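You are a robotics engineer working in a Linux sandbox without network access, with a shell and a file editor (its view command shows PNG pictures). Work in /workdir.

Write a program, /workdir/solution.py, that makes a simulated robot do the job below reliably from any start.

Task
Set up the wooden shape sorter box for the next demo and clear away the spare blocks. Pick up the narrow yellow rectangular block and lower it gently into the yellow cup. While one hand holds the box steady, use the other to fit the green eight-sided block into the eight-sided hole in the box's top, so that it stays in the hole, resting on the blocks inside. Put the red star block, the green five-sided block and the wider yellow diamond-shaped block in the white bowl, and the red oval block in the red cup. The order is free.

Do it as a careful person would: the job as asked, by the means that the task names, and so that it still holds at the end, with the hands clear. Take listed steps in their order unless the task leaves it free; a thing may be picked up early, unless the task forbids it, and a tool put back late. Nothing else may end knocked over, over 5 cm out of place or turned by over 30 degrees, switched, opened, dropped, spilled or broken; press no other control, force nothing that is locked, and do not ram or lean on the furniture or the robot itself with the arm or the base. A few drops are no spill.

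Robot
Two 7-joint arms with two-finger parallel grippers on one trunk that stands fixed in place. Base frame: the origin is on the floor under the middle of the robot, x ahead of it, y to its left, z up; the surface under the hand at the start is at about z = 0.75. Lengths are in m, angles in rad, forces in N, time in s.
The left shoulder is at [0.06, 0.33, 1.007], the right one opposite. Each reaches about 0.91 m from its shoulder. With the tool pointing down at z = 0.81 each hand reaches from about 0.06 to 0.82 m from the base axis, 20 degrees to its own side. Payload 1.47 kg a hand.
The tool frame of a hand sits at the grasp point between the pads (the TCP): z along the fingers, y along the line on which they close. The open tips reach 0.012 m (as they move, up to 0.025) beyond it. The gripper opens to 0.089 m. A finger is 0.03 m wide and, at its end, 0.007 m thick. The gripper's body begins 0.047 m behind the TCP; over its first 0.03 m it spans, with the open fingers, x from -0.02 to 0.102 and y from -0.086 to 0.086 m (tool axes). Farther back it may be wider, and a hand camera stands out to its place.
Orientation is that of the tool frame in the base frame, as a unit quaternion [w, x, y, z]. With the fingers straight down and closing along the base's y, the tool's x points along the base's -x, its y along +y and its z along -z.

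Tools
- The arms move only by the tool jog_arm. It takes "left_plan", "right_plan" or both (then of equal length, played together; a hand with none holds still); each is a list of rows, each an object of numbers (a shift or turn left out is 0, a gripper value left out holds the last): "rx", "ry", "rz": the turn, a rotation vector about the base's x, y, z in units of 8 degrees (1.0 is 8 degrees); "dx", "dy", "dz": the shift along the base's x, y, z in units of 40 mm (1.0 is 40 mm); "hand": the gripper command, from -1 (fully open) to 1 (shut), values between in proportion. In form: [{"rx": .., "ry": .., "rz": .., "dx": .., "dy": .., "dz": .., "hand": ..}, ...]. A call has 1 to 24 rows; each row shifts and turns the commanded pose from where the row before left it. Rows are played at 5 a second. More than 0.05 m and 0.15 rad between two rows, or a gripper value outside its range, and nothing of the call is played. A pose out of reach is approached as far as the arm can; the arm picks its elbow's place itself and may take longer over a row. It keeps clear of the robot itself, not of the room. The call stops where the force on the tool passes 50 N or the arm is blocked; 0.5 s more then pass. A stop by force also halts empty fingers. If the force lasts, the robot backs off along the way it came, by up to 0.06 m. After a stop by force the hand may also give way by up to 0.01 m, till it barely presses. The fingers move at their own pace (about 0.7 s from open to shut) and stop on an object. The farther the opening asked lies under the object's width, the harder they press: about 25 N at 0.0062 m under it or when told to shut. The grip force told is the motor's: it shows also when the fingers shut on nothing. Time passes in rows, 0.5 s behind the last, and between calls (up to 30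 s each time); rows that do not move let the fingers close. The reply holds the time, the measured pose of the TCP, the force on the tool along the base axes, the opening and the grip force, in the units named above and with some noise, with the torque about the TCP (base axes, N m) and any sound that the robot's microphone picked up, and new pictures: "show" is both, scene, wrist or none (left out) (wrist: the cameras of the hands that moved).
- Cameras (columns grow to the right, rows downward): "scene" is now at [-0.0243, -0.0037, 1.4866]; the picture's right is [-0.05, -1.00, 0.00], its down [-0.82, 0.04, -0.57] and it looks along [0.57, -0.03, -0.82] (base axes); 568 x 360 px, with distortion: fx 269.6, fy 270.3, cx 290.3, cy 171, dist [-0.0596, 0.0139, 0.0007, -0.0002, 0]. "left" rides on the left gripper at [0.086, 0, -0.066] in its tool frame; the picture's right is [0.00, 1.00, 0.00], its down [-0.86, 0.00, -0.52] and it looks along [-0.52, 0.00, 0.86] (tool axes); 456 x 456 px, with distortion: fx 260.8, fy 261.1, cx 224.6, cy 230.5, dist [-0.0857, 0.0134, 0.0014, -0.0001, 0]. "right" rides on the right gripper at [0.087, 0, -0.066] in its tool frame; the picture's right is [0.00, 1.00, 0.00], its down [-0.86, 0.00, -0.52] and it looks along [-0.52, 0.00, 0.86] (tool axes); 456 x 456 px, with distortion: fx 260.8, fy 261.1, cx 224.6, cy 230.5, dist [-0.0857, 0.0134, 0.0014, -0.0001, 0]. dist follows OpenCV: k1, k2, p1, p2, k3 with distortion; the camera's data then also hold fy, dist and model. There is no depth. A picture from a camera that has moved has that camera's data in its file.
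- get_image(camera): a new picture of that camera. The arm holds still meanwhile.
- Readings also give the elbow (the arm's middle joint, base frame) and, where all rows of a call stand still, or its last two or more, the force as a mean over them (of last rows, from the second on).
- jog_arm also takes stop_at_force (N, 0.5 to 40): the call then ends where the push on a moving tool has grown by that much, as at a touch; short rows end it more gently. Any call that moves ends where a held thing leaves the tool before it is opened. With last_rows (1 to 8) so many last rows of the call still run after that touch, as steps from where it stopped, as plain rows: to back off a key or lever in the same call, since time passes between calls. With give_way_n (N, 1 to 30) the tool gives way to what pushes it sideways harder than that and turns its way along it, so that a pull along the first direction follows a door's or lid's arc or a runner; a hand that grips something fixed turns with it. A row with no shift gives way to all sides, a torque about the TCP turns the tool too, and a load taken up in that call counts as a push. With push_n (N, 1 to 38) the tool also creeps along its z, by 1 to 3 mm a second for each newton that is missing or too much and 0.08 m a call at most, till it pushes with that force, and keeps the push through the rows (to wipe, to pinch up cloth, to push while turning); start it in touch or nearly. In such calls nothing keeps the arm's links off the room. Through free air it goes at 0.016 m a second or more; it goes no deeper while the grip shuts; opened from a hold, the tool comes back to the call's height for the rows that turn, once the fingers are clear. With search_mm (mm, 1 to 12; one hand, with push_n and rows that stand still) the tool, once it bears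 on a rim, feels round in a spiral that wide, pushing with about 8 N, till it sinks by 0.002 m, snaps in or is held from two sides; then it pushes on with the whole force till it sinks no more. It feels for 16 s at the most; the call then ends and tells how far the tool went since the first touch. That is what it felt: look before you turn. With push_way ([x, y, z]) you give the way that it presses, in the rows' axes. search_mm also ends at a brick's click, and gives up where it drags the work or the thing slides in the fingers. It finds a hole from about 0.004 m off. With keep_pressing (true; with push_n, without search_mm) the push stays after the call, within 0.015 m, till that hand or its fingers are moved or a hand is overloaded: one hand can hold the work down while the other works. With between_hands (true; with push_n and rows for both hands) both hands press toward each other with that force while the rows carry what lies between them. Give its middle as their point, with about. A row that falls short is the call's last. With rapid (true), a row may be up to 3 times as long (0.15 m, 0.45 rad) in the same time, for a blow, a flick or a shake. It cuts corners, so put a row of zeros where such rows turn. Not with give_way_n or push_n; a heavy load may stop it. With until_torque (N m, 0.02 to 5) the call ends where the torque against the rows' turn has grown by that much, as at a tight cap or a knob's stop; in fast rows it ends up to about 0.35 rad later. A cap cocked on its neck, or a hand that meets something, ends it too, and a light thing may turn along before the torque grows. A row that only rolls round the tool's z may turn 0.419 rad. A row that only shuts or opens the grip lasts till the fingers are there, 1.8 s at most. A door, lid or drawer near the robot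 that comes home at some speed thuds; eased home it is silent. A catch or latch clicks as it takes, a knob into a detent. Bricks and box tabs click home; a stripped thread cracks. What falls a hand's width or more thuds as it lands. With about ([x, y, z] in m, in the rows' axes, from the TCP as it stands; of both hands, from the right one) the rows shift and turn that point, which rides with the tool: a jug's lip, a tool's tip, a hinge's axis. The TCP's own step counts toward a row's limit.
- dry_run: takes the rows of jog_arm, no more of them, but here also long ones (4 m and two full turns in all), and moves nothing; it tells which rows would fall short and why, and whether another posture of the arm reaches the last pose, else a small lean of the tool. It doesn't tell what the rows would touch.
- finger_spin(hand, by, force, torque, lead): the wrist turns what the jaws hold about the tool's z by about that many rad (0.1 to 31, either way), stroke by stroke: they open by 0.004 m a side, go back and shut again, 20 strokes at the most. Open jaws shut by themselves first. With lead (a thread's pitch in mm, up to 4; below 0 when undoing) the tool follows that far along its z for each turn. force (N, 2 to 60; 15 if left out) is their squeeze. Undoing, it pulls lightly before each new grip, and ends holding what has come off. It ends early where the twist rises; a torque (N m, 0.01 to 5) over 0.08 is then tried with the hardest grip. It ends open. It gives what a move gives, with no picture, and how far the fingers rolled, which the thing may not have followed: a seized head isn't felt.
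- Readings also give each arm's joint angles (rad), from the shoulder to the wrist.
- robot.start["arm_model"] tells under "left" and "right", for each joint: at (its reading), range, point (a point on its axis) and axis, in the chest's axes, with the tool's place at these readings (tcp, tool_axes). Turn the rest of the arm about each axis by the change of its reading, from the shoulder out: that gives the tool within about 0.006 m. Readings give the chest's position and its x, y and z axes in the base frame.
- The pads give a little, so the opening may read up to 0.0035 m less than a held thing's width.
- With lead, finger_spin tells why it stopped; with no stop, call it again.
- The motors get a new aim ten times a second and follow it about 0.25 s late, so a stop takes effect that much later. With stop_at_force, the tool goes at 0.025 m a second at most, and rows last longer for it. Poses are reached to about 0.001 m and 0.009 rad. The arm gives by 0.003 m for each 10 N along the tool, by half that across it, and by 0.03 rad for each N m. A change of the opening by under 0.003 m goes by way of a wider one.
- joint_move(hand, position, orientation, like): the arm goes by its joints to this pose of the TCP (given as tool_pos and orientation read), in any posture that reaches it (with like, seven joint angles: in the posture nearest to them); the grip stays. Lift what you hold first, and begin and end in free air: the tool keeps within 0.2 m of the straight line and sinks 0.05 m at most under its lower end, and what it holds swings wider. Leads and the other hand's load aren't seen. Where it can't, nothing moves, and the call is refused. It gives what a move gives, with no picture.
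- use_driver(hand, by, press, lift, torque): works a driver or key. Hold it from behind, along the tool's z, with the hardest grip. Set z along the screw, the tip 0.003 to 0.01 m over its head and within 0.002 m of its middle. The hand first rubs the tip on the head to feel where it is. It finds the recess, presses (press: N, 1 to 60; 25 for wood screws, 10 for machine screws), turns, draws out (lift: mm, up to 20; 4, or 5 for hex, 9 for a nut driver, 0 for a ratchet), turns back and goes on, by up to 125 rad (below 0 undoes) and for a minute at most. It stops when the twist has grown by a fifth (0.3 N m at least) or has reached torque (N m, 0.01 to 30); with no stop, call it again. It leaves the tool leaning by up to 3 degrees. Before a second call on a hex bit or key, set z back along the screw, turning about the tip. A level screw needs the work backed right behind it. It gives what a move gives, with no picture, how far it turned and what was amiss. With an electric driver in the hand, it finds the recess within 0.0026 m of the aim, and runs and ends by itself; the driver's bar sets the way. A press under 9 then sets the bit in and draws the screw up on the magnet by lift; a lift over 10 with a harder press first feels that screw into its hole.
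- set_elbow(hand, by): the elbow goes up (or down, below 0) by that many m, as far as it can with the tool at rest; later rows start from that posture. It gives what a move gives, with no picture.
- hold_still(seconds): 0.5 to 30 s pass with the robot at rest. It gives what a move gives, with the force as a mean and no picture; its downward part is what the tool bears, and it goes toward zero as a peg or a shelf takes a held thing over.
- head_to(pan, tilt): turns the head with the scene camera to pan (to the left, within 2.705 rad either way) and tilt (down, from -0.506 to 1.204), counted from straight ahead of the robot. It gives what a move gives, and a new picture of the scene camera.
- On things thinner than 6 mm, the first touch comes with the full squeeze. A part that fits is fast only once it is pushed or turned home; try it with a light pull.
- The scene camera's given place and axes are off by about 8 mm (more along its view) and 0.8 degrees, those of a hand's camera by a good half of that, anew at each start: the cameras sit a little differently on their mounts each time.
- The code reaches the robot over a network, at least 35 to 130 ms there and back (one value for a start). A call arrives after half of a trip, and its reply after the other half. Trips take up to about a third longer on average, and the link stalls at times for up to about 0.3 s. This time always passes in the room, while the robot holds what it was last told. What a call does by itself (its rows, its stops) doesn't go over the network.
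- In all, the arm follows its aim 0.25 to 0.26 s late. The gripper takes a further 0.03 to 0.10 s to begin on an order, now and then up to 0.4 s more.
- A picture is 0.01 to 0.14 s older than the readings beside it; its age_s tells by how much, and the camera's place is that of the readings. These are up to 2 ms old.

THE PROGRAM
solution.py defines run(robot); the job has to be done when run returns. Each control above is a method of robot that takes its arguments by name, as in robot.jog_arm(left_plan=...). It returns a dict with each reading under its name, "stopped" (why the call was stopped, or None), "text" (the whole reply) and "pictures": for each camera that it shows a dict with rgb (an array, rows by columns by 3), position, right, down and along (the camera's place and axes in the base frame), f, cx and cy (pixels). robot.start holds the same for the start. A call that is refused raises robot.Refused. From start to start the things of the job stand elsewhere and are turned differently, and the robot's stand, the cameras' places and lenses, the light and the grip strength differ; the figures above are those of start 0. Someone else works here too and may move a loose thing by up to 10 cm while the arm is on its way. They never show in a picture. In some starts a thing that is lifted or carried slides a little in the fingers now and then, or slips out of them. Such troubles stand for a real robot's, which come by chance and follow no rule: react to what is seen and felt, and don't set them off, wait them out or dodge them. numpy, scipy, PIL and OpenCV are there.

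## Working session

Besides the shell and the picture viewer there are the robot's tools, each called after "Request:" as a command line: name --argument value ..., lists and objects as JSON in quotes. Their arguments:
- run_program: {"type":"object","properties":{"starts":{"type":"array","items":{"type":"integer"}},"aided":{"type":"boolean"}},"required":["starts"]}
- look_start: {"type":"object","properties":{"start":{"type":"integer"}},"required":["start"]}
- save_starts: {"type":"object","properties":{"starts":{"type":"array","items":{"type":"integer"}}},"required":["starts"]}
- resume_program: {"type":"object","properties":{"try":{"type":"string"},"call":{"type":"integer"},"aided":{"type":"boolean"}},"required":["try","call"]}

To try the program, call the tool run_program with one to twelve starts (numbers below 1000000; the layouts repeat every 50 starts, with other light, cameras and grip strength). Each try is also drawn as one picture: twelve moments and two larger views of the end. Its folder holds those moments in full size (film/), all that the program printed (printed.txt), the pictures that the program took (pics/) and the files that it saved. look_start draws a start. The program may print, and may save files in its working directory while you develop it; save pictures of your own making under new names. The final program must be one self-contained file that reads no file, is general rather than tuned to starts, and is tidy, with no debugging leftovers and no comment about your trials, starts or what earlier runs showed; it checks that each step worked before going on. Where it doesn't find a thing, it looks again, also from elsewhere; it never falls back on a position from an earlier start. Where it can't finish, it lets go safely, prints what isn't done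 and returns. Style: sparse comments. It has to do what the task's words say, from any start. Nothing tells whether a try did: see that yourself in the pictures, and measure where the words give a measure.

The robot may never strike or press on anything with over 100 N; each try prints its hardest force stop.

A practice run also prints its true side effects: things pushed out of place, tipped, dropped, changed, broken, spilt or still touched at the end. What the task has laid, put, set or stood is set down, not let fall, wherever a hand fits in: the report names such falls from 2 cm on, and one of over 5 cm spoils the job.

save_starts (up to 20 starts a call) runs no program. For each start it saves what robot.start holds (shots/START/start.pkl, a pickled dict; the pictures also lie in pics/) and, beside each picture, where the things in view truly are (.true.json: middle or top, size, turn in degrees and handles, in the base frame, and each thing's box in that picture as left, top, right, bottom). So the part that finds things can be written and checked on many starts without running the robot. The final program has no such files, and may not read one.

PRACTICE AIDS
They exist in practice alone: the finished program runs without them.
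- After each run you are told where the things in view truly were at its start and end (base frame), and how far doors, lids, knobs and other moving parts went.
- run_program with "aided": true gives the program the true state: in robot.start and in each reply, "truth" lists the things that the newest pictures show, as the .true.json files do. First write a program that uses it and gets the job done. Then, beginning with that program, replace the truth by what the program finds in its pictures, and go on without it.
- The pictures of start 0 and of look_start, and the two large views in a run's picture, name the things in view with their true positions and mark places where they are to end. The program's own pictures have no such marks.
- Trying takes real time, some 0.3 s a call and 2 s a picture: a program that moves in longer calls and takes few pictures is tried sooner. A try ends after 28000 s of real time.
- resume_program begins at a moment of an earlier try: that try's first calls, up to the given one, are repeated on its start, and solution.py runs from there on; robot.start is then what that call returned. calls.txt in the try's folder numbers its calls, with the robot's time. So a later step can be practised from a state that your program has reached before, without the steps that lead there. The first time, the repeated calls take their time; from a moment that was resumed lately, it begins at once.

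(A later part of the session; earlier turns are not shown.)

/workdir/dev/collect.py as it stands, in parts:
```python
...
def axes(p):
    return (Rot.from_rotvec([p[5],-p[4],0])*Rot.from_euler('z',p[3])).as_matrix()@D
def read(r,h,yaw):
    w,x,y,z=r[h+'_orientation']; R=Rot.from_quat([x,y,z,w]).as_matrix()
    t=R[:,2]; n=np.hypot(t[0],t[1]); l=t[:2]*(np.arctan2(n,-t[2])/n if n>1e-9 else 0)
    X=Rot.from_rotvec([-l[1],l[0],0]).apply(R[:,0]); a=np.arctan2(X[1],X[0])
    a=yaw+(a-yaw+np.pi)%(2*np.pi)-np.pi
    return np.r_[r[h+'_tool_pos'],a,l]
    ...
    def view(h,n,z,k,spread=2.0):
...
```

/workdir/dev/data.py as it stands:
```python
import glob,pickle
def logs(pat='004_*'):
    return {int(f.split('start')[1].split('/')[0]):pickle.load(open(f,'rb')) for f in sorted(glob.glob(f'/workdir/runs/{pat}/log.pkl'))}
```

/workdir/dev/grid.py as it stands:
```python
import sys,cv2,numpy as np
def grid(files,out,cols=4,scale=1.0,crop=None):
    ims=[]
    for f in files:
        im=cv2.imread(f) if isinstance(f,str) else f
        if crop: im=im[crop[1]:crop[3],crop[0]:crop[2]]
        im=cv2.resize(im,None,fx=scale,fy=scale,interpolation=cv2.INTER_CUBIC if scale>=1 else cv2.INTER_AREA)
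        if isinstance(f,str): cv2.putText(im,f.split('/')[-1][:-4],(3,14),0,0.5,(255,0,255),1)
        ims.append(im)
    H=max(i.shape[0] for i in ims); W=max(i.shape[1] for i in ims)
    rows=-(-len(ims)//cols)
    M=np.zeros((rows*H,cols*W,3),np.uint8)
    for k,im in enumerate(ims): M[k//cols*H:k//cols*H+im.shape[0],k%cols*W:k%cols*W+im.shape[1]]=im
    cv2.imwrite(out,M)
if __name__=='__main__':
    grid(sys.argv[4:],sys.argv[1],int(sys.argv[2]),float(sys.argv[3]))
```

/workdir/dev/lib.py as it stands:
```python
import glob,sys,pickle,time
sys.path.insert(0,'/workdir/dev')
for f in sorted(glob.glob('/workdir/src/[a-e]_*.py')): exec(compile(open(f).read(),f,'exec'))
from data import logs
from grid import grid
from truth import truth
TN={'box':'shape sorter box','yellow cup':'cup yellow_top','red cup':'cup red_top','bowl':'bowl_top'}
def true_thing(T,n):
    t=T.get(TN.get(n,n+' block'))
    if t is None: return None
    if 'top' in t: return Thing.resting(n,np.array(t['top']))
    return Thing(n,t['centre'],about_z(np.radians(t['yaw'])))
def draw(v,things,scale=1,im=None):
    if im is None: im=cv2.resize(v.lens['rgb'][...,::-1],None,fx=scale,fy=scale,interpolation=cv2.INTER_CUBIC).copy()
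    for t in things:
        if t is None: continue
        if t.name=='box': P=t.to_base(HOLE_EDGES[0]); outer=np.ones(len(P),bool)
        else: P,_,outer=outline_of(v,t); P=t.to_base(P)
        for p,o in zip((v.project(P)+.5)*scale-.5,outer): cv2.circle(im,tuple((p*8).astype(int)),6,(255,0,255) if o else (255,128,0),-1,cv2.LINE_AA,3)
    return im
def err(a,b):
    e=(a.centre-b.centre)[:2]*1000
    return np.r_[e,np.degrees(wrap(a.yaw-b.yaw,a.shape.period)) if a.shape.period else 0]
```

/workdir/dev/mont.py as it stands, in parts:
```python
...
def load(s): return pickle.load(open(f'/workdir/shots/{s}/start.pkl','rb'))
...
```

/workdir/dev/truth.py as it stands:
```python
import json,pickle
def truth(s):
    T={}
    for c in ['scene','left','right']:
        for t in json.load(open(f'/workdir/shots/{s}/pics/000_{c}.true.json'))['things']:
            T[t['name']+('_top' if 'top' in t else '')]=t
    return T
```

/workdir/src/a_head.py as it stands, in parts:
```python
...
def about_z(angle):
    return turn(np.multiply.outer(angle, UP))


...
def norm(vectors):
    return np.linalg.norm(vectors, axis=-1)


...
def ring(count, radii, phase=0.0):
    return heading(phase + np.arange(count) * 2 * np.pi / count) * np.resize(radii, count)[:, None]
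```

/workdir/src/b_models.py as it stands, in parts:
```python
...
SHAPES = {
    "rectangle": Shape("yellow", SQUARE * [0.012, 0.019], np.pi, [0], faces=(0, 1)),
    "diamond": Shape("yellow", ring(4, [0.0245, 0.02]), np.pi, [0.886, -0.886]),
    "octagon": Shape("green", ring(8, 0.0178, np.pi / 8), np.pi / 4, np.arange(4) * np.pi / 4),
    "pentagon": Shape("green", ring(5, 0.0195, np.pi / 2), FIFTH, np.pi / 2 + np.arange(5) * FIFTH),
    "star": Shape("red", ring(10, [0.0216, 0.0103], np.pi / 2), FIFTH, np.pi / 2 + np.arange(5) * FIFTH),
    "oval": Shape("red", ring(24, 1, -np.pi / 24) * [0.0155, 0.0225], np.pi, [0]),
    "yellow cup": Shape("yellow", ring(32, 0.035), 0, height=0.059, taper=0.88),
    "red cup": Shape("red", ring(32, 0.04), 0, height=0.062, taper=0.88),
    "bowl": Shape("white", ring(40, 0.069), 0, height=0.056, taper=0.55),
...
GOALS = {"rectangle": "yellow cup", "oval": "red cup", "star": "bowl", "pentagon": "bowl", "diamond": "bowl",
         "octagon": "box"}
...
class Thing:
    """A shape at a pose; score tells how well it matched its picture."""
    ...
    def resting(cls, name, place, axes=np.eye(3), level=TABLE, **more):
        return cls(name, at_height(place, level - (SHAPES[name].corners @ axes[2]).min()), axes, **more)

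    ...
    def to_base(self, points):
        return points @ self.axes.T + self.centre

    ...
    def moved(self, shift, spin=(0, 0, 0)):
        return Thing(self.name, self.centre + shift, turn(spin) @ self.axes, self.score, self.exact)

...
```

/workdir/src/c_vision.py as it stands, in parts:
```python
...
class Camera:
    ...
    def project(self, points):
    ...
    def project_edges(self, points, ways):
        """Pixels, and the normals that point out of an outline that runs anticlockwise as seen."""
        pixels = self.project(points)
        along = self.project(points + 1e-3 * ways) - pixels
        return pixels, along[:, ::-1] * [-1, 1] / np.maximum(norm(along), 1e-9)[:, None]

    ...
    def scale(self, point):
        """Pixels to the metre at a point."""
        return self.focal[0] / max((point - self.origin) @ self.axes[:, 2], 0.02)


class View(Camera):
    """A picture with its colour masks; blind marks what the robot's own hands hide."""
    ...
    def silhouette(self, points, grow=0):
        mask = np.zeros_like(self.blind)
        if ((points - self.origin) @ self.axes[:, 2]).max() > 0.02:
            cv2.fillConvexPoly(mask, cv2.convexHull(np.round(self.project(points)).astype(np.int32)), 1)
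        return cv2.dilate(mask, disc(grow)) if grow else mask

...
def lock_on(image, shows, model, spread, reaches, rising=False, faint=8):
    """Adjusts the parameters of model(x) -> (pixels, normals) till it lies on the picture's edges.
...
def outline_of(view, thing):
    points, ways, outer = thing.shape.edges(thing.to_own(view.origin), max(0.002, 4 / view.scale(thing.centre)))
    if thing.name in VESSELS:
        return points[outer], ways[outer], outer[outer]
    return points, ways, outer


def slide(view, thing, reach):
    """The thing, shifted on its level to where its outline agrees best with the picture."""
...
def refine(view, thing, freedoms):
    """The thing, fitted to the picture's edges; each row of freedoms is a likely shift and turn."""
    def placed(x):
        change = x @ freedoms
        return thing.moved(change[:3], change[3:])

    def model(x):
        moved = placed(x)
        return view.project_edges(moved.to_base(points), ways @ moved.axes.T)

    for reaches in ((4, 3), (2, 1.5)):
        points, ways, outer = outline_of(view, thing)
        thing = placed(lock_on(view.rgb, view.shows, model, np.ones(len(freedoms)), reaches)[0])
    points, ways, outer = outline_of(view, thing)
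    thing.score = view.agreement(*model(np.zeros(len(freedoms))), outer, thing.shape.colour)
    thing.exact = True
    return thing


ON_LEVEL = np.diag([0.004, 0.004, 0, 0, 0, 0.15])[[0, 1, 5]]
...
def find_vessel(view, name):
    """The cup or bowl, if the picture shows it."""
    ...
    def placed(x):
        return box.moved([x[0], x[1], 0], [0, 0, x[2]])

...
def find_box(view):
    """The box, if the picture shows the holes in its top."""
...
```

```bash
cd /workdir/dev && cat > t2.py <<'EOF'
from lib import *
np.set_printoptions(precision=2,suppress=True,linewidth=170)
L=logs(); M=pickle.load(open('/workdir/dev/mounts.pkl','rb'))
ims=[]
for s in L:
    T=L[s][-1]['all']
    for e in L[s]:
        if e['tag'] not in('scene','survey'): continue
        v=View(e['pic'],M.get((s,e['cam']),np.zeros(6))); t0=time.time()
        F=[find_box(v)]+[find_vessel(v,n) for n in VESSELS]
        out=''
        for n,f in zip(('box',)+VESSELS,F):
            out+=f' | {n[:3]} '+('   -' if f is None else f'{f.score:.2f} {np.round(err(f,true_thing(T,n)))}')
        print(s,e['cam'][:1],out,round(time.time()-t0,1))
        if s in(1,4,9): ims.append(draw(v,F))
grid(ims,'/workdir/dev/g.png',5,0.8)
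EOF
python t2.py
```

```text
1 s  | box 0.99 [ -7. -10.  -1.] | yel 0.82 [-13.  -8.   0.] | red 1.09 [-7. -7.  0.] | bow 1.05 [-6. -3.  0.] 1.1
1 l  | box 0.90 [1. 1. 0.] | yel 0.82 [1. 2. 0.] | red 1.04 [2. 3. 0.] | bow 0.27 [121. 461.   0.] 1.2
1 l  | box 0.89 [2. 2. 0.] | yel 0.97 [2. 2. 0.] | red 0.51 [238. 169.   0.] | bow 0.37 [-249.  717.    0.] 1.3
1 r  | box 0.40 [-18. -34.  55.] | yel 0.99 [ 2. -2.  0.] | red 1.09 [ 2. -2.  0.] | bow 1.04 [ 1. -3.  0.] 1.2
1 r  | box 0.37 [ -8. -63.  99.] | yel 1.07 [ 2. -0.  0.] | red 1.07 [4. 0. 0.] | bow 0.98 [4. 3. 0.] 1.2
11 s  | box 0.81 [-2. -5.  0.] | yel 1.03 [-4. -7.  0.] | red 1.09 [-1. -9.  0.] | bow 1.00 [ -1. -12.   0.] 1.2
11 l  | box 0.88 [ 1.  0. -1.] | yel 1.00 [-1. -1.  0.] | red 0.46 [-78. 305.   0.] | bow 0.25 [  9. 562.   0.] 1.2
11 l  | box 0.23 [60. 42. 19.] | yel 1.01 [-0. -0.  0.] | red 0.39 [-115.  405.    0.] | bow 0.34 [-49. 505.   0.] 1.2
11 r  | box 0.22 [  94. -286.  146.] | yel 0.97 [-1.  2.  0.] | red 1.08 [2. 5. 0.] | bow 1.14 [4. 4. 0.] 1.2
11 r  | box 0.22 [ 197. -351.   42.] | yel 1.03 [-1.  1.  0.] | red 0.75 [3. 4. 0.] | bow 0.94 [3. 2. 0.] 1.3
13 s  | box 0.94 [  2. -10.  -0.] | yel 1.06 [  1. -17.   0.] | red 1.13 [ -2. -16.   0.] | bow 0.96 [ -4. -20.   0.] 1.2
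13 l  | box 0.92 [-2.  2.  0.] | yel 0.49 [-215.  336.    0.] | red 0.20 [-267.  211.    0.] | bow    - 1.1
13 l  | box 0.89 [0. 2. 0.] | yel 0.52 [-319.  340.    0.] | red    - | bow 0.28 [ 68. 951.   0.] 1.1
13 r  | box 0.93 [-2. -2.  0.] | yel 0.37 [-305.  -71.    0.] | red 0.92 [-1.  1.  0.] | bow 1.03 [1. 3. 0.] 1.5
13 r  | box 0.19 [ 10. -75.  88.] | yel 0.93 [-0.  0.  0.] | red 0.94 [1. 0. 0.] | bow 0.62 [4. 9. 0.] 1.4
20 s  | box 0.78 [30. -3.  2.] | yel 0.91 [26. -7.  0.] | red 1.09 [32. -8.  0.] | bow 0.95 [ 23. -14.   0.] 1.5
20 l  | box 0.18 [-181.  -22.  123.] | yel 0.61 [104.  84.   0.] | red 0.35 [-286.  139.    0.] | bow    - 1.2
20 l  | box 0.72 [-2. -2. -1.] | yel 0.66 [-39. 142.   0.] | red 0.41 [-257.  144.    0.] | bow    - 1.4
20 r  | box 0.21 [-189. -123. -123.] | yel 0.97 [-1.  2.  0.] | red 0.52 [-13.   1.   0.] | bow 1.06 [1. 3. 0.] 1.4
20 r  | box 0.92 [-2. -1.  1.] | yel 0.96 [-0. -3.  0.] | red 1.01 [-1. -0.  0.] | bow 0.96 [-1. -3.  0.] 1.6
25 s  | box 0.86 [  0. -10.  -0.] | yel 1.08 [ -2. -12.   0.] | red 1.09 [ -1. -12.   0.] | bow 0.95 [ -2. -14.   0.] 1.2
25 l  | box 0.84 [-0. -0. -1.] | yel 0.57 [-358.  -98.    0.] | red 0.28 [-36. 262.   0.] | bow 0.35 [-56. 437.   0.] 1.1
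25 l  | box 0.81 [-2. -0. -1.] | yel 0.92 [ 1. -4.  0.] | red 0.24 [-59. 223.   0.] | bow 0.24 [-407.  731.    0.] 1.1
25 r  | box 0.26 [  54. -339.  -17.] | yel 0.55 [-232. -161.    0.] | red 1.04 [-1.  5.  0.] | bow 1.08 [0. 8. 0.] 1.2
25 r  | box 0.30 [ 118. -332.  -18.] | yel 1.02 [-2.  2.  0.] | red 1.04 [-1.  6.  0.] | bow 0.82 [1. 7. 0.] 1.2
3 s  | box 0.99 [-0.  3. -0.] | yel 1.04 [-2.  6.  0.] | red 1.12 [-2.  7.  0.] | bow 1.00 [-1.  8.  0.] 1.2
3 l  | box 0.20 [-98. -38. -36.] | yel 0.51 [-352.   51.    0.] | red 0.34 [-110.  353.    0.] | bow    - 1.1
3 l  | box 0.96 [1. 1. 0.] | yel 0.52 [-23. 446.   0.] | red 0.44 [  9. 252.   0.] | bow 0.33 [-307.  699.    0.] 1.1
3 r  | box 0.19 [-259. -304. -174.] | yel 0.98 [-1. -1.  0.] | red 1.05 [-0. -1.  0.] | bow 1.04 [1. 0. 0.] 1.1
3 r  | box 0.29 [  -8. -320.  -61.] | yel 0.97 [ 0. -1.  0.] | red 0.90 [ 1. -0.  0.] | bow 1.02 [1. 0. 0.] 1.1
32 s  | box 0.75 [32. 10.  0.] | yel 1.02 [21.  5.  0.] | red 1.12 [24.  1.  0.] | bow 0.95 [19. -1.  0.] 1.1
32 l  | box 0.20 [-247.   -6.  129.] | yel 1.02 [-2. -1.  0.] | red 0.35 [70. 96.  0.] | bow 0.13 [105. 765.   0.] 1.2
32 l  | box 0.83 [-0. -0. -0.] | yel 0.95 [1. 2. 0.] | red 0.32 [-55. 161.   0.] | bow    - 1.1
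32 r  | box 0.36 [-261. -209.  174.] | yel 0.88 [-1. -2.  0.] | red 1.08 [0. 0. 0.] | bow 1.03 [-1. -2.  0.] 1.2
32 r  | box 0.36 [-194. -228.   53.] | yel 0.34 [  5. -24.   0.] | red 0.98 [2. 0. 0.] | bow 0.89 [4. 3. 0.] 1.1
4 s  | box 0.98 [-13.   8.  -0.] | yel 1.04 [-16.   9.   0.] | red 1.12 [-15.  11.   0.] | bow 0.97 [-13.  10.   0.] 1.2
4 l  | box 0.84 [-4.  2. -1.] | yel 0.98 [-7.  6.  0.] | red 0.31 [-180.  156.    0.] | bow 0.10 [-48. 853.   0.] 1.1
4 l  | box 0.85 [-1.  2. -0.] | yel 1.01 [-2.  6.  0.] | red    - | bow 0.10 [-49. 887.   0.] 1.0
4 r  | box 0.32 [ -72. -110.    5.] | yel 0.92 [-0.  4.  0.] | red 1.01 [0. 4. 0.] | bow 1.11 [2. 4. 0.] 3.1
4 r  | box 0.28 [ 108. -149.  -84.] | yel 0.72 [-3. 12.  0.] | red 0.98 [1. 5. 0.] | bow 1.05 [2. 5. 0.] 1.1
7 s  | box 1.00 [-16. -10.  -1.] | yel 0.99 [-24.  -6.   0.] | red 1.10 [-24.  -2.   0.] | bow 0.92 [-21.   5.   0.] 1.1
7 l  | box 0.90 [ 1.  0. -0.] | yel 1.00 [0. 3. 0.] | red 0.25 [ 68. 303.   0.] | bow 0.06 [ -7. 730.   0.] 1.1
7 l  | box 0.97 [ 2. -0. -0.] | yel 1.02 [2. 1. 0.] | red 0.49 [ 41. 304.   0.] | bow 0.50 [199. 950.   0.] 1.1
7 r  | box 0.31 [ -53. -188. -174.] | yel 0.96 [-2.  0.  0.] | red 0.98 [-3.  2.  0.] | bow 1.07 [-0.  7.  0.] 1.1
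7 r  | box 0.25 [ 141. -219.   27.] | yel 1.02 [-4.  1.  0.] | red 0.98 [-2.  2.  0.] | bow 0.92 [-0.  6.  0.] 1.1
9 s  | box 0.91 [20. 13.  1.] | yel 0.97 [22. 13.  0.] | red 1.13 [24. 13.  0.] | bow 0.89 [25.  9.  0.] 1.1
9 l  | box 0.23 [-60.   1. 177.] | yel 0.64 [-74. 161.   0.] | red 0.26 [-124.   82.    0.] | bow 0.21 [-326.  776.    0.] 1.1
9 l  | box 0.84 [-1.  1.  0.] | yel 0.94 [-0.  2.  0.] | red 0.21 [-134.  103.    0.] | bow 0.39 [-111.  859.    0.] 1.2
9 r  | box 0.22 [-66. -91.  57.] | yel 0.39 [-286. -295.    0.] | red 0.41 [-122.   93.    0.] | bow 0.51 [-147.  452.    0.] 1.1
9 r  | box 0.31 [  65. -138.  -78.] | yel 0.95 [4. 3. 0.] | red 1.00 [1. 3. 0.] | bow 1.12 [0. 5. 0.] 1.2
```

View /workdir/dev/g.png

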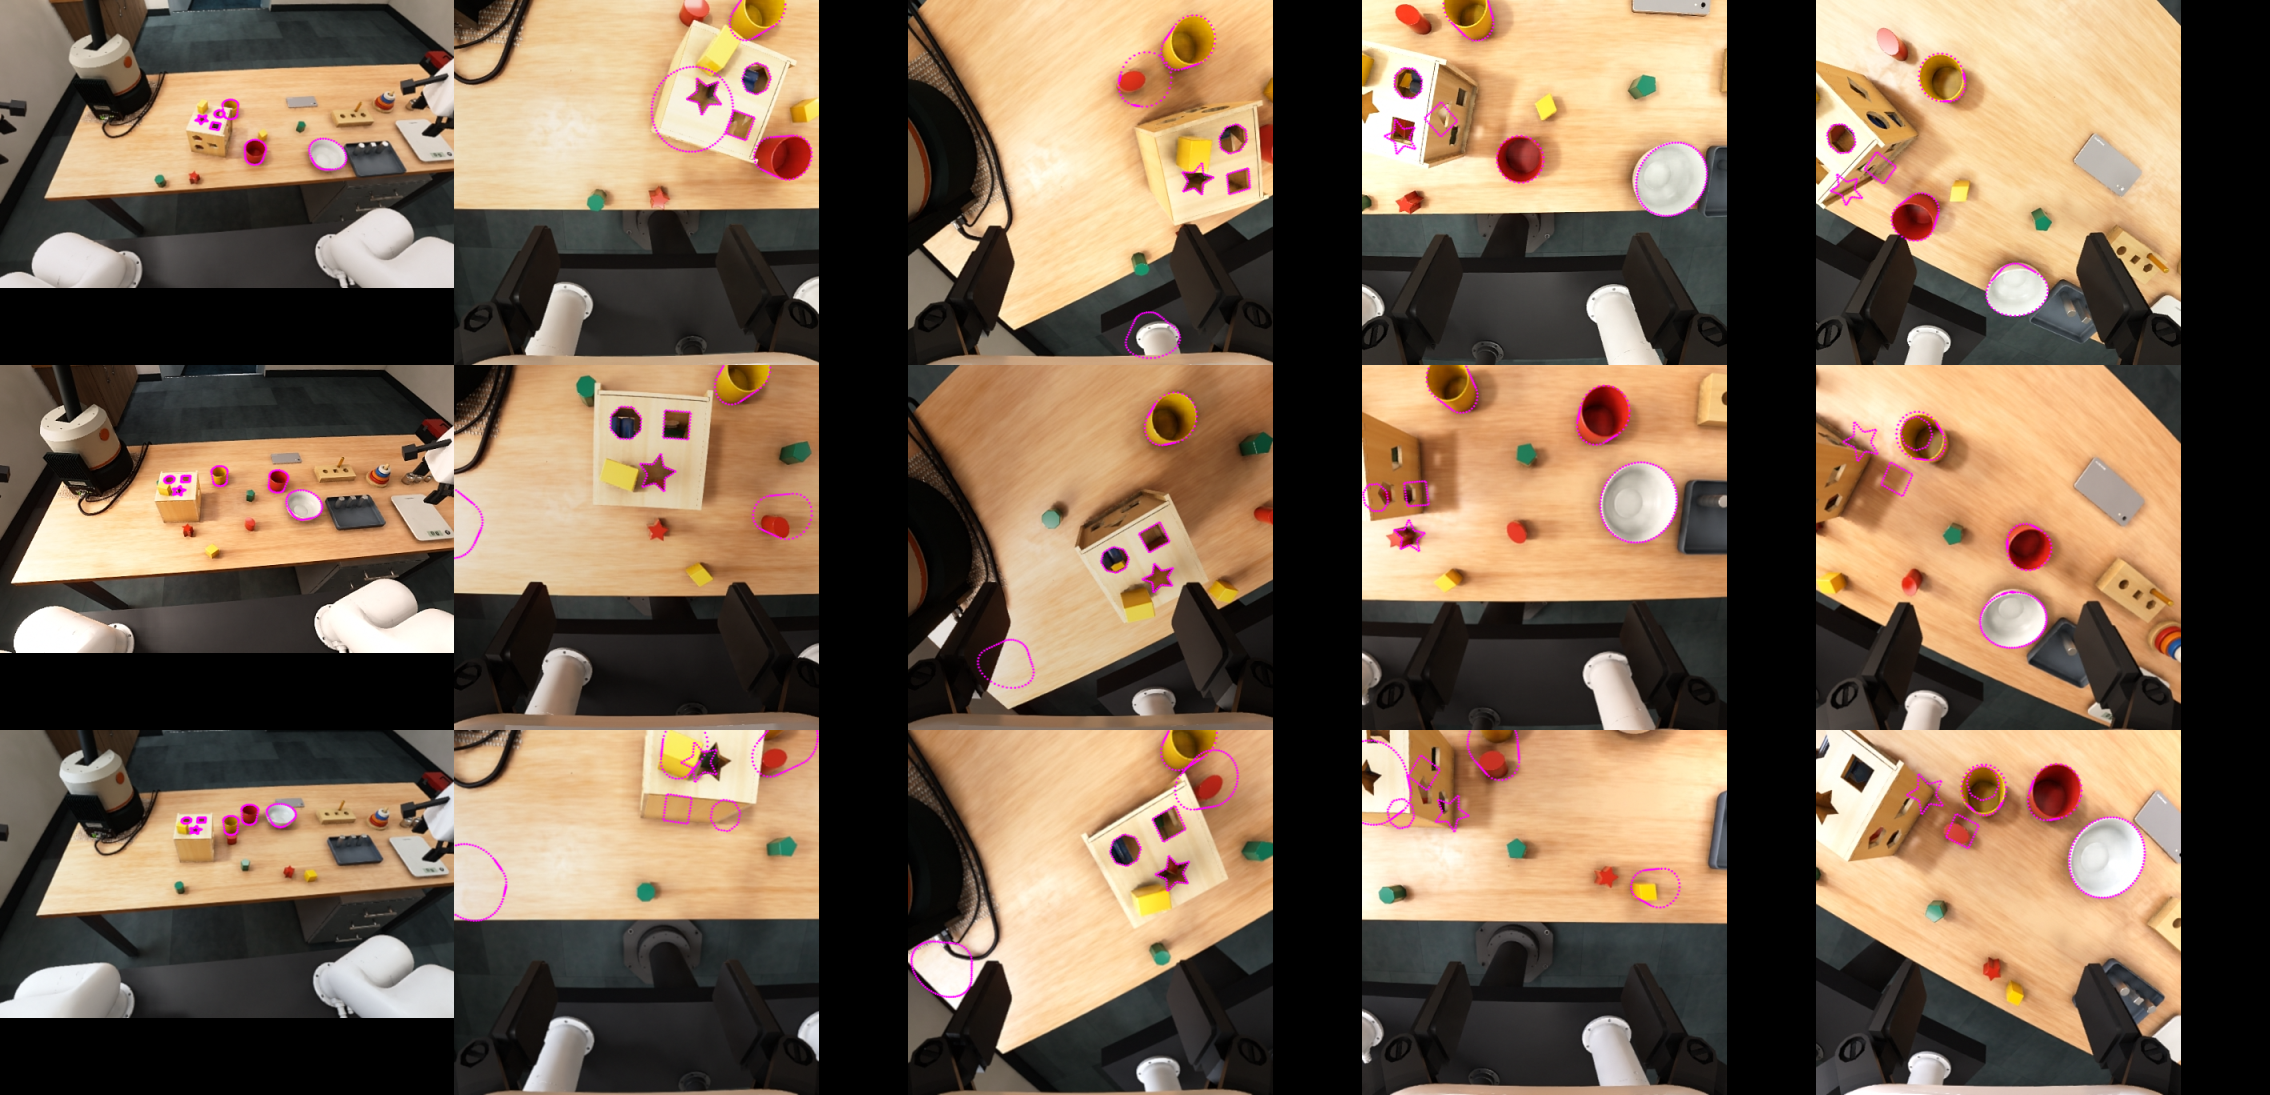

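```bash
cd /workdir/dev && cat > t3.py <<'EOF'
from lib import *
np.set_printoptions(precision=2,suppress=True,linewidth=170)
L=logs(); M=pickle.load(open('/workdir/dev/mounts.pkl','rb'))
T=L[1][-1]['all']
for k,t in T.items():
    if 'block' in k or 'cup' in k or 'bowl' in k or 'box' in k: print(k,{a:b for a,b in t.items() if a not in('name','box')})
ims=[]
for n in GOALS:
  k=0
  for s in L:
    T=L[s][-1]['all']
    for e in L[s]:
        if e['tag']!=n+' block': continue
        v=View(e['pic'],M[s,e['cam']]); t=true_thing(T,n)
        f=refine(v,t,ON_LEVEL)
        u=(v.project(t.centre)*3).astype(int).clip(170,1190)
        if k<6:
            im=draw(v,[f],3) if k%2==0 else draw(v,[],3)
            ims.append(im[u[1]-170:u[1]+170,u[0]-170:u[0]+170].copy())
        k+=1
grid(ims,'/workdir/dev/g.png',6)
EOF
python t3.py
```

```text
rectangle block {'centre': [0.572, 0.067, 0.913], 'size': [0.024, 0.038, 0.04], 'yaw': 58.0, 'tilt': 0, 'foot_top_z': [0.893, 0.933]}
cup yellow_top {'top': [0.684, -0.046, 0.754], 'size': [0.043, 0.043], 'yaw': -122.0}
shape sorter box {'centre': [0.528, 0.042, 0.821], 'size': [0.142, 0.14, 0.143], 'yaw': 73.0, 'tilt': 0, 'foot_top_z': [0.75, 0.893]}
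octagon block {'centre': [0.348, 0.236, 0.77], 'size': [0.033, 0.033, 0.04], 'yaw': 126.0, 'tilt': 0, 'foot_top_z': [0.75, 0.79]}
star block {'centre': [0.35, 0.112, 0.77], 'size': [0.041, 0.039, 0.04], 'yaw': 116.0, 'tilt': 0, 'foot_top_z': [0.75, 0.79]}
bowl_top {'top': [0.397, -0.397, 0.757], 'size': [0.057, 0.057], 'yaw': 92.0}
pentagon block {'centre': [0.561, -0.344, 0.77], 'size': [0.037, 0.035, 0.04], 'yaw': 81.0, 'tilt': 0, 'foot_top_z': [0.75, 0.79]}
diamond block {'centre': [0.527, -0.169, 0.77], 'size': [0.049, 0.04, 0.04], 'yaw': 162.0, 'tilt': 0, 'foot_top_z': [0.75, 0.79]}
cup red_top {'top': [0.439, -0.123, 0.754], 'size': [0.05, 0.05], 'yaw': -102.0}
nesting cup {'centre': [0.439, -0.123, 0.781], 'size': [0.08, 0.078, 0.062], 'yaw': -102.0, 'tilt': 0, 'foot_top_z': [0.75, 0.812]}
clover block {'centre': [0.559, 0.005, 0.839], 'size': [0.036, 0.036, 0.04], 'yaw': 163.0, 'tilt': 90, 'foot_top_z': [0.821, 0.857]}
triangle block {'centre': [0.498, 0.088, 0.779], 'size': [0.04, 0.037, 0.04], 'yaw': 107.0, 'tilt': 0, 'foot_top_z': [0.759, 0.799]}
trapezoid block {'centre': [0.477, 0.018, 0.779], 'size': [0.03, 0.04, 0.04], 'yaw': -107.0, 'tilt': 0, 'foot_top_z': [0.759, 0.799]}
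bowl {'centre': [0.397, -0.397, 0.778], 'size': [0.14, 0.136, 0.056], 'yaw': 92.0, 'tilt': 0, 'foot_top_z': [0.75, 0.806]}
hexagon block {'centre': [0.559, 0.005, 0.805], 'size': [0.038, 0.033, 0.04], 'yaw': 73.0, 'tilt': 90, 'foot_top_z': [0.788, 0.821]}
oval block {'centre': [0.686, 0.059, 0.77], 'size': [0.031, 0.045, 0.04], 'yaw': -24.0, 'tilt': 0, 'foot_top_z': [0.75, 0.79]}
parallelogram block {'centre': [0.577, 0.058, 0.779], 'size': [0.042, 0.023, 0.04], 'yaw': 77.0, 'tilt': 0, 'foot_top_z': [0.759, 0.799]}
square block {'centre': [0.559, 0.005, 0.774], 'size': [0.028, 0.028, 0.04], 'yaw': 73.0, 'tilt': 90, 'foot_top_z': [0.759, 0.788]}
```

View /workdir/dev/g.png

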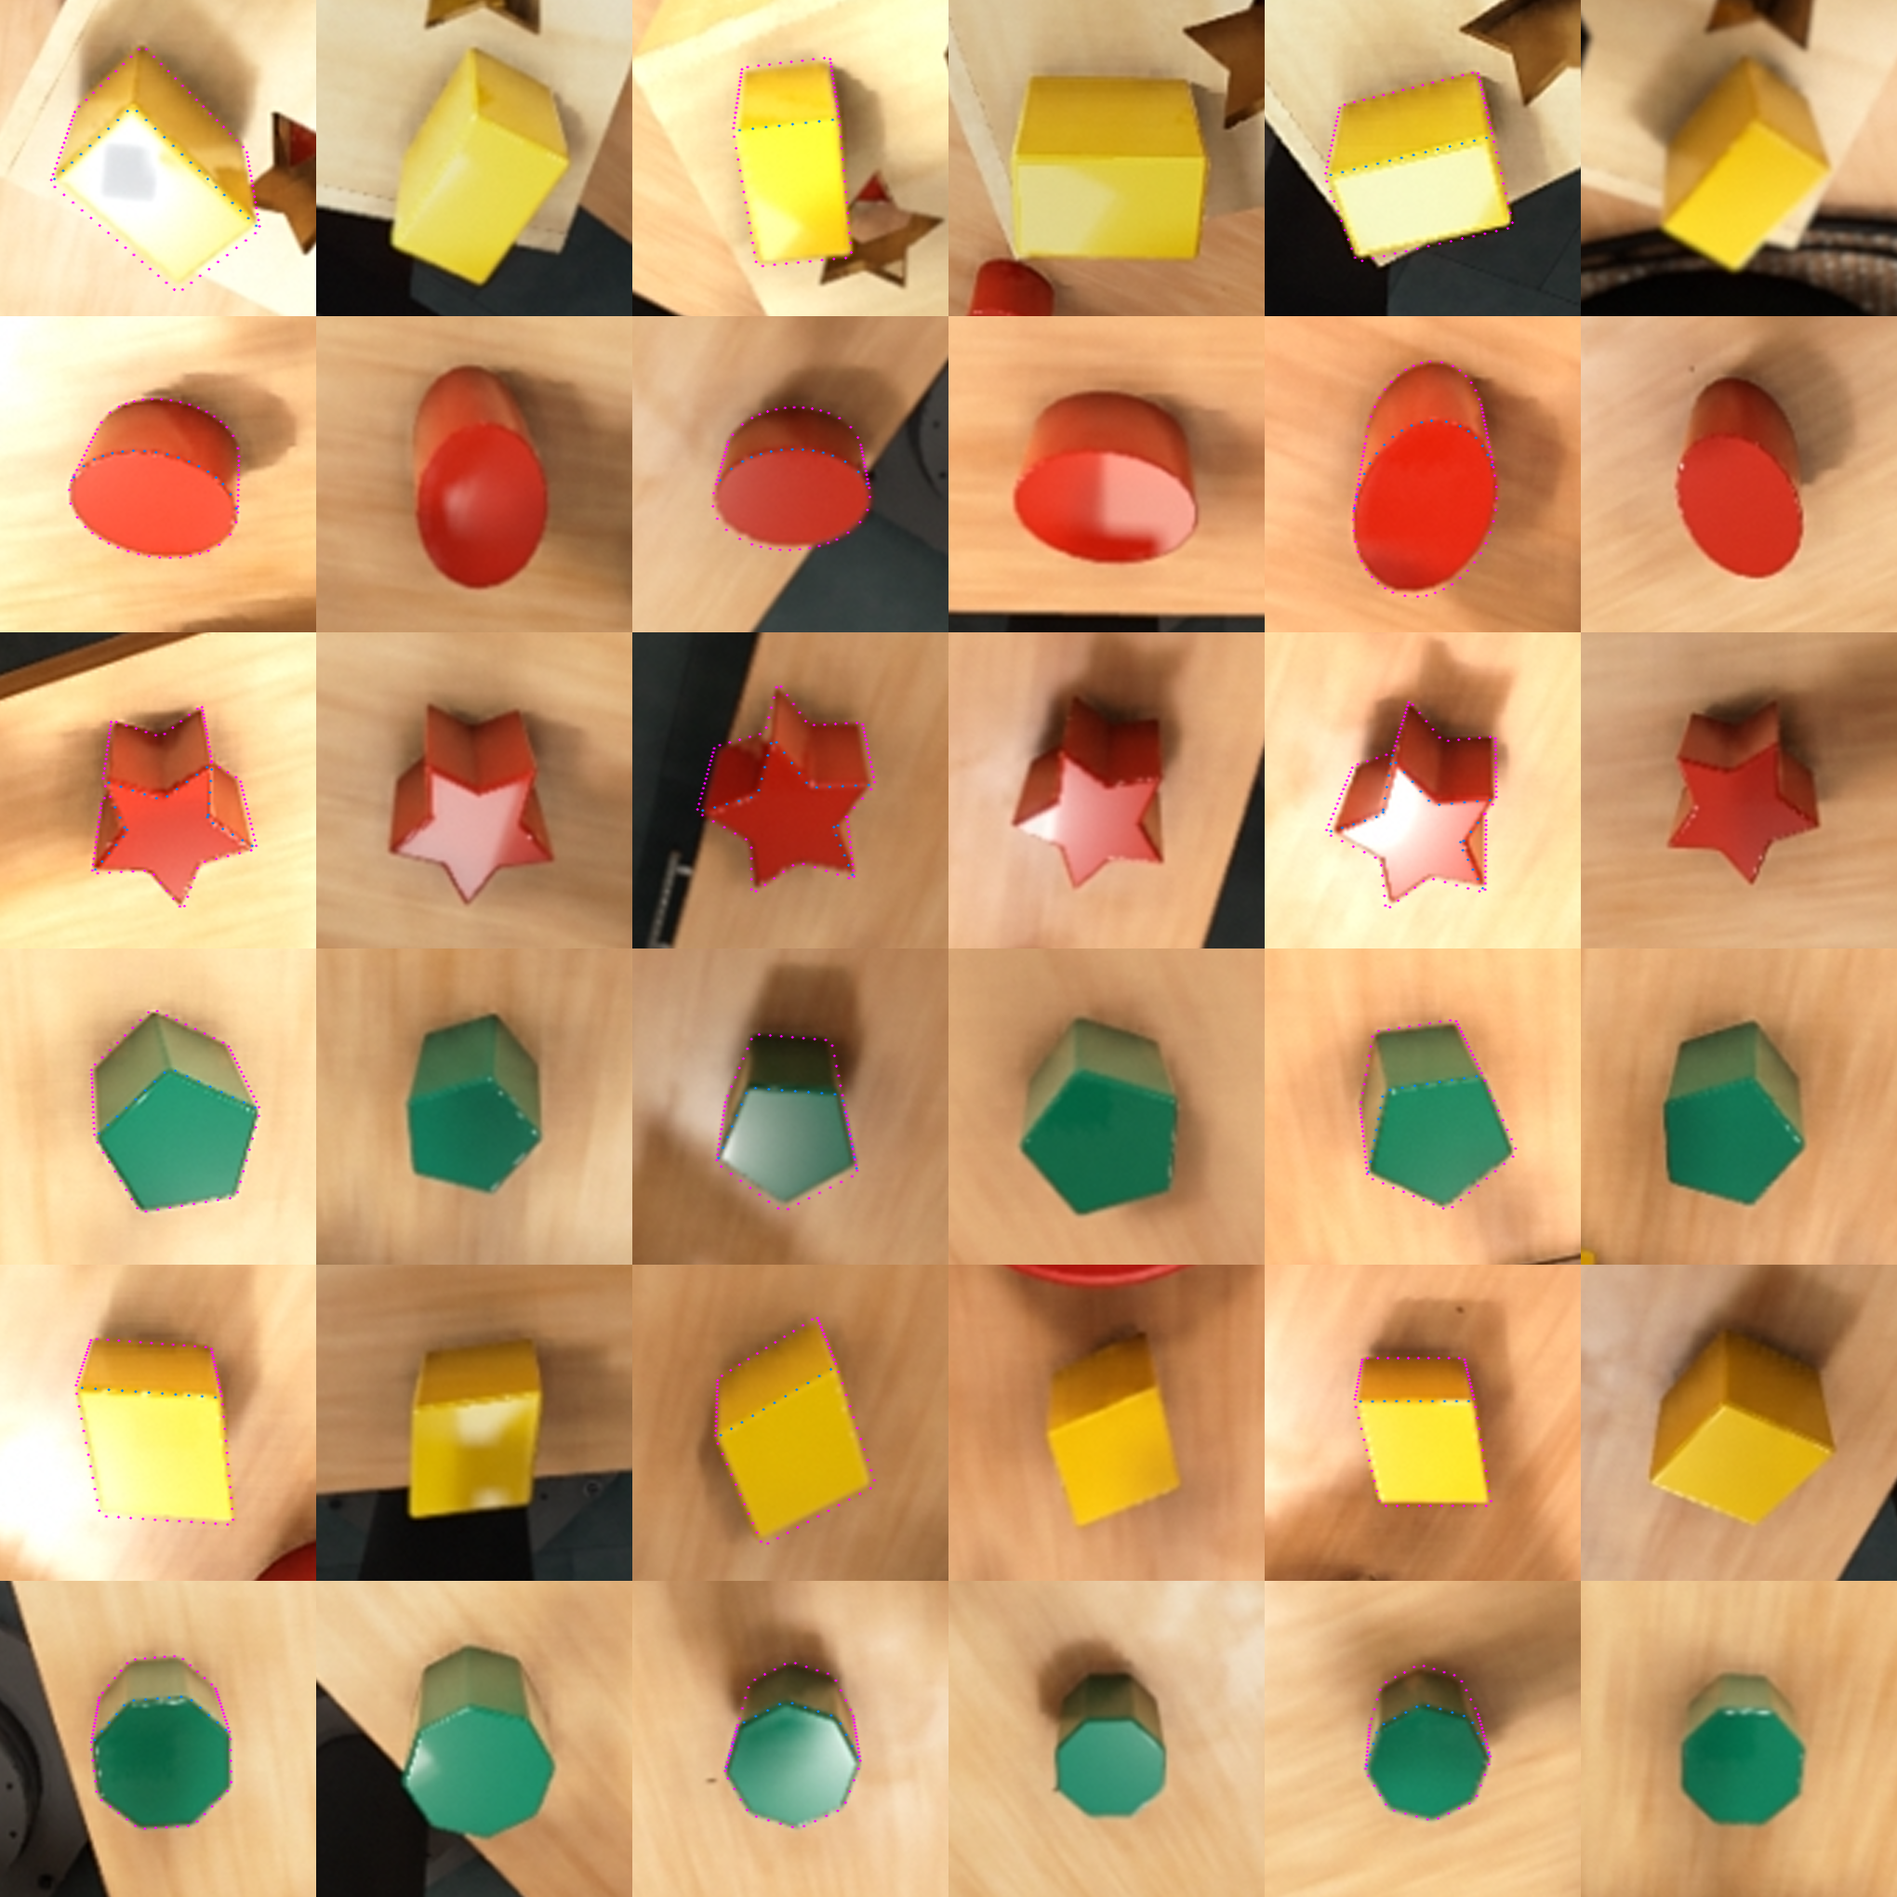

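```bash
cd /workdir/dev && cat > t4.py <<'EOF'
from lib import *
np.set_printoptions(precision=2,suppress=True,linewidth=170)
L=logs(); M=pickle.load(open('/workdir/dev/mounts.pkl','rb'))
for n in list(GOALS)+list(VESSELS):
  R=[]
  for s in L:
    T=L[s][-1]['all']
    for e in L[s]:
        if e['tag']!=TN.get(n,n+' block'): continue
        v=View(e['pic'],M[s,e['cam']]); t=true_thing(T,n)
        f=refine(v,t,ON_LEVEL)
        P,W,O=outline_of(v,f)
        h=t.shape.height
        def model(x):
            g=f.moved([x[0],x[1],0],[0,0,x[2]])
            up=(P[:,2]+h/2)/h
            r=norm(P[:,:2])
            if n in VESSELS: Q=P+np.c_[P[:,:2]/r[:,None]*(x[3]*up+x[4]*(1-up))[:,None],x[5]*up*0]
            elif n=='star': 
                k=(r-0.0103)/(0.0216-0.0103); Q=P+np.c_[P[:,:2]/r[:,None]*(x[3]*k+x[4]*(1-k))[:,None],x[5]*up]
            else: Q=P+np.c_[P[:,:2]/np.abs(t.shape.outline).max(0)*x[3:5],x[5]*up]
            return v.project_edges(g.to_base(Q),W@g.axes.T)
        x,sh=lock_on(v.rgb,v.shows,model,np.array([.003,.003,.1,.002,.004 if n in VESSELS else .002,.002]),(5,4,3,2,1.5) if n in VESSELS else (3,3,2,1.5))
        g=f.moved([x[0],x[1],0],[0,0,x[2]])
        R.append(np.r_[(g.centre-t.centre)@t.axes[:,:2]*1000,err(g,t)[2],x[3:]*1000,sh])
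  R=np.array(R); print(n,len(R),'med',np.median(R,0),'sd',R.std(0))
EOF
python t4.py
```

```text
rectangle 10 med [ 0.17 -0.12  0.12 -0.55 -0.57 -0.11  0.89] sd [0.79 0.43 0.73 0.4  0.34 1.31 0.05]
oval 10 med [ 0.4  -0.17 -0.51 -0.55 -0.58  0.44  0.93] sd [0.79 0.44 0.68 0.13 0.16 0.55 0.03]
star 10 med [-0.64 -2.14  0.37 -0.99  0.54  0.14  0.92] sd [0.8  0.7  0.42 0.1  0.54 0.69 0.03]
pentagon 10 med [-0.04 -2.13 -0.07 -0.53 -0.65 -0.63  0.96] sd [0.55 0.72 0.79 0.2  0.24 0.55 0.06]
diamond 10 med [ 0.07  0.31  0.37 -0.74 -0.55 -0.72  0.98] sd [0.58 0.61 0.42 0.21 0.27 0.82 0.05]
octagon 20 med [ 0.07  0.06  0.38 -0.3  -0.26  0.31  0.86] sd [0.46 0.82 1.72 0.28 0.3  0.96 0.07]
yellow cup 18 med [ 0.16  0.42  0.   -1.79  0.17  0.    0.86] sd [0.85 0.8  0.   0.57 0.57 0.   0.04]
red cup 10 med [ 0.04 -0.05  0.   -0.45  0.78  0.    0.91] sd [0.66 0.61 0.   0.34 0.6  0.   0.06]
bowl 10 med [0.07 0.12 0.   0.21 0.   0.   1.  ] sd [0.71 0.84 0.   0.32 0.   0.   0.03]
```

```bash
cd /workdir && python - <<'EOF'
import re
s=open('src/b_models.py').read()
s=s.replace('SQUARE * [0.012, 0.019]','SQUARE * [0.0115, 0.0185]').replace('ring(4, [0.0245, 0.02])','ring(4, [0.0238, 0.0195])')
s=s.replace('ring(8, 0.0178, np.pi / 8)','ring(8, 0.0175, np.pi / 8)').replace('ring(5, 0.0195,','ring(5, 0.0189,').replace('[0.0216, 0.0103]','[0.0206, 0.0108]').replace('[0.0155, 0.0225]','[0.015, 0.022]')
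s=s.replace('ring(32, 0.035), 0, height=0.059, taper=0.88','ring(32, 0.0334), 0, height=0.059, taper=0.93').replace('ring(32, 0.04), 0, height=0.062, taper=0.88','ring(32, 0.0395), 0, height=0.062, taper=0.91')
open('src/b_models.py','w').write(s)
s=open('src/c_vision.py').read()
s=s.replace('''        thing = placed(lock_on(view.rgb, view.shows, model, np.ones(len(freedoms)), reaches)[0])
''','''        x, share = lock_on(view.rgb, view.shows, model, np.ones(len(freedoms)), reaches)
        thing = placed(x)
''').replace("    thing.exact = True\n","    thing.exact = True\n    thing.share = share\n")
open('src/c_vision.py','w').write(s)
s=open('dev/lib.py').read()
s=s.replace("    return Thing(n,t['centre'],about_z(np.radians(t['yaw'])))","    A=about_z(np.radians(t['yaw']))\n    return Thing(n,np.array(t['centre'])-(A[:,1]*0.002 if n in('star','pentagon') else 0),A)")
open('dev/lib.py','w').write(s)
EOF
cd dev && cat > t5.py <<'EOF'
from lib import *
L=logs(); M=pickle.load(open('/workdir/dev/mounts.pkl','rb'))
np.set_printoptions(precision=2,suppress=True,linewidth=150)
def cands(view,place,level,name,lying):
    reach = 0.009 * view.scale(place); fits=[]
    shape = SHAPES[name]
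    for rest in shape.rests[1:] if lying else shape.rests[:1]:
        period = np.pi if lying else shape.period
        yaws = np.linspace(0, period, int(np.ceil(period / 0.14)), endpoint=False)
        tries = [slide(view, Thing.resting(name, place, about_z(yaw) @ rest, level), reach) for yaw in yaws]
        for thing in sorted(tries, key=lambda t: -t.score)[:3]:
            fits.append(refine(view, thing, ON_LEVEL))
    return fits
D=[]
for s in L:
    T=L[s][-1]['all']
    for i,e in enumerate(L[s]):
        if e['tag'] in('scene','fingers'): continue
        v=View(e['pic'],M[s,e['cam']])
        for n in GOALS:
            t=true_thing(T,n); u=v.project(t.corners)
            if u.min()<5 or u[:,0].max()>450 or u[:,1].max()>265: continue
            if e['tag'] not in(n+' block','survey'): continue
            if n!='rectangle' and v.silhouette(true_thing(T,'box').corners)[v.silhouette(t.corners)>0].any(): continue
            p=t.centre+np.r_[np.random.normal(0,.003,2),0]
            F=[(k==n,l,f) for k in GOALS if SHAPES[k].colour==t.shape.colour for l in(0,1) for f in cands(v,p,t.centre[2]-.02,k,l)]
            D.append((s,i,n,t.centre,t.axes,[(a,l,f.name,f.centre,f.axes,f.score,f.share) for a,l,f in F]))
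pickle.dump(D,open('cands.pkl','wb')); print(len(D))
EOF
time python t5.py
```

```text
172
real	1m18.141s
user	1m17.623s
sys	0m0.348s
```

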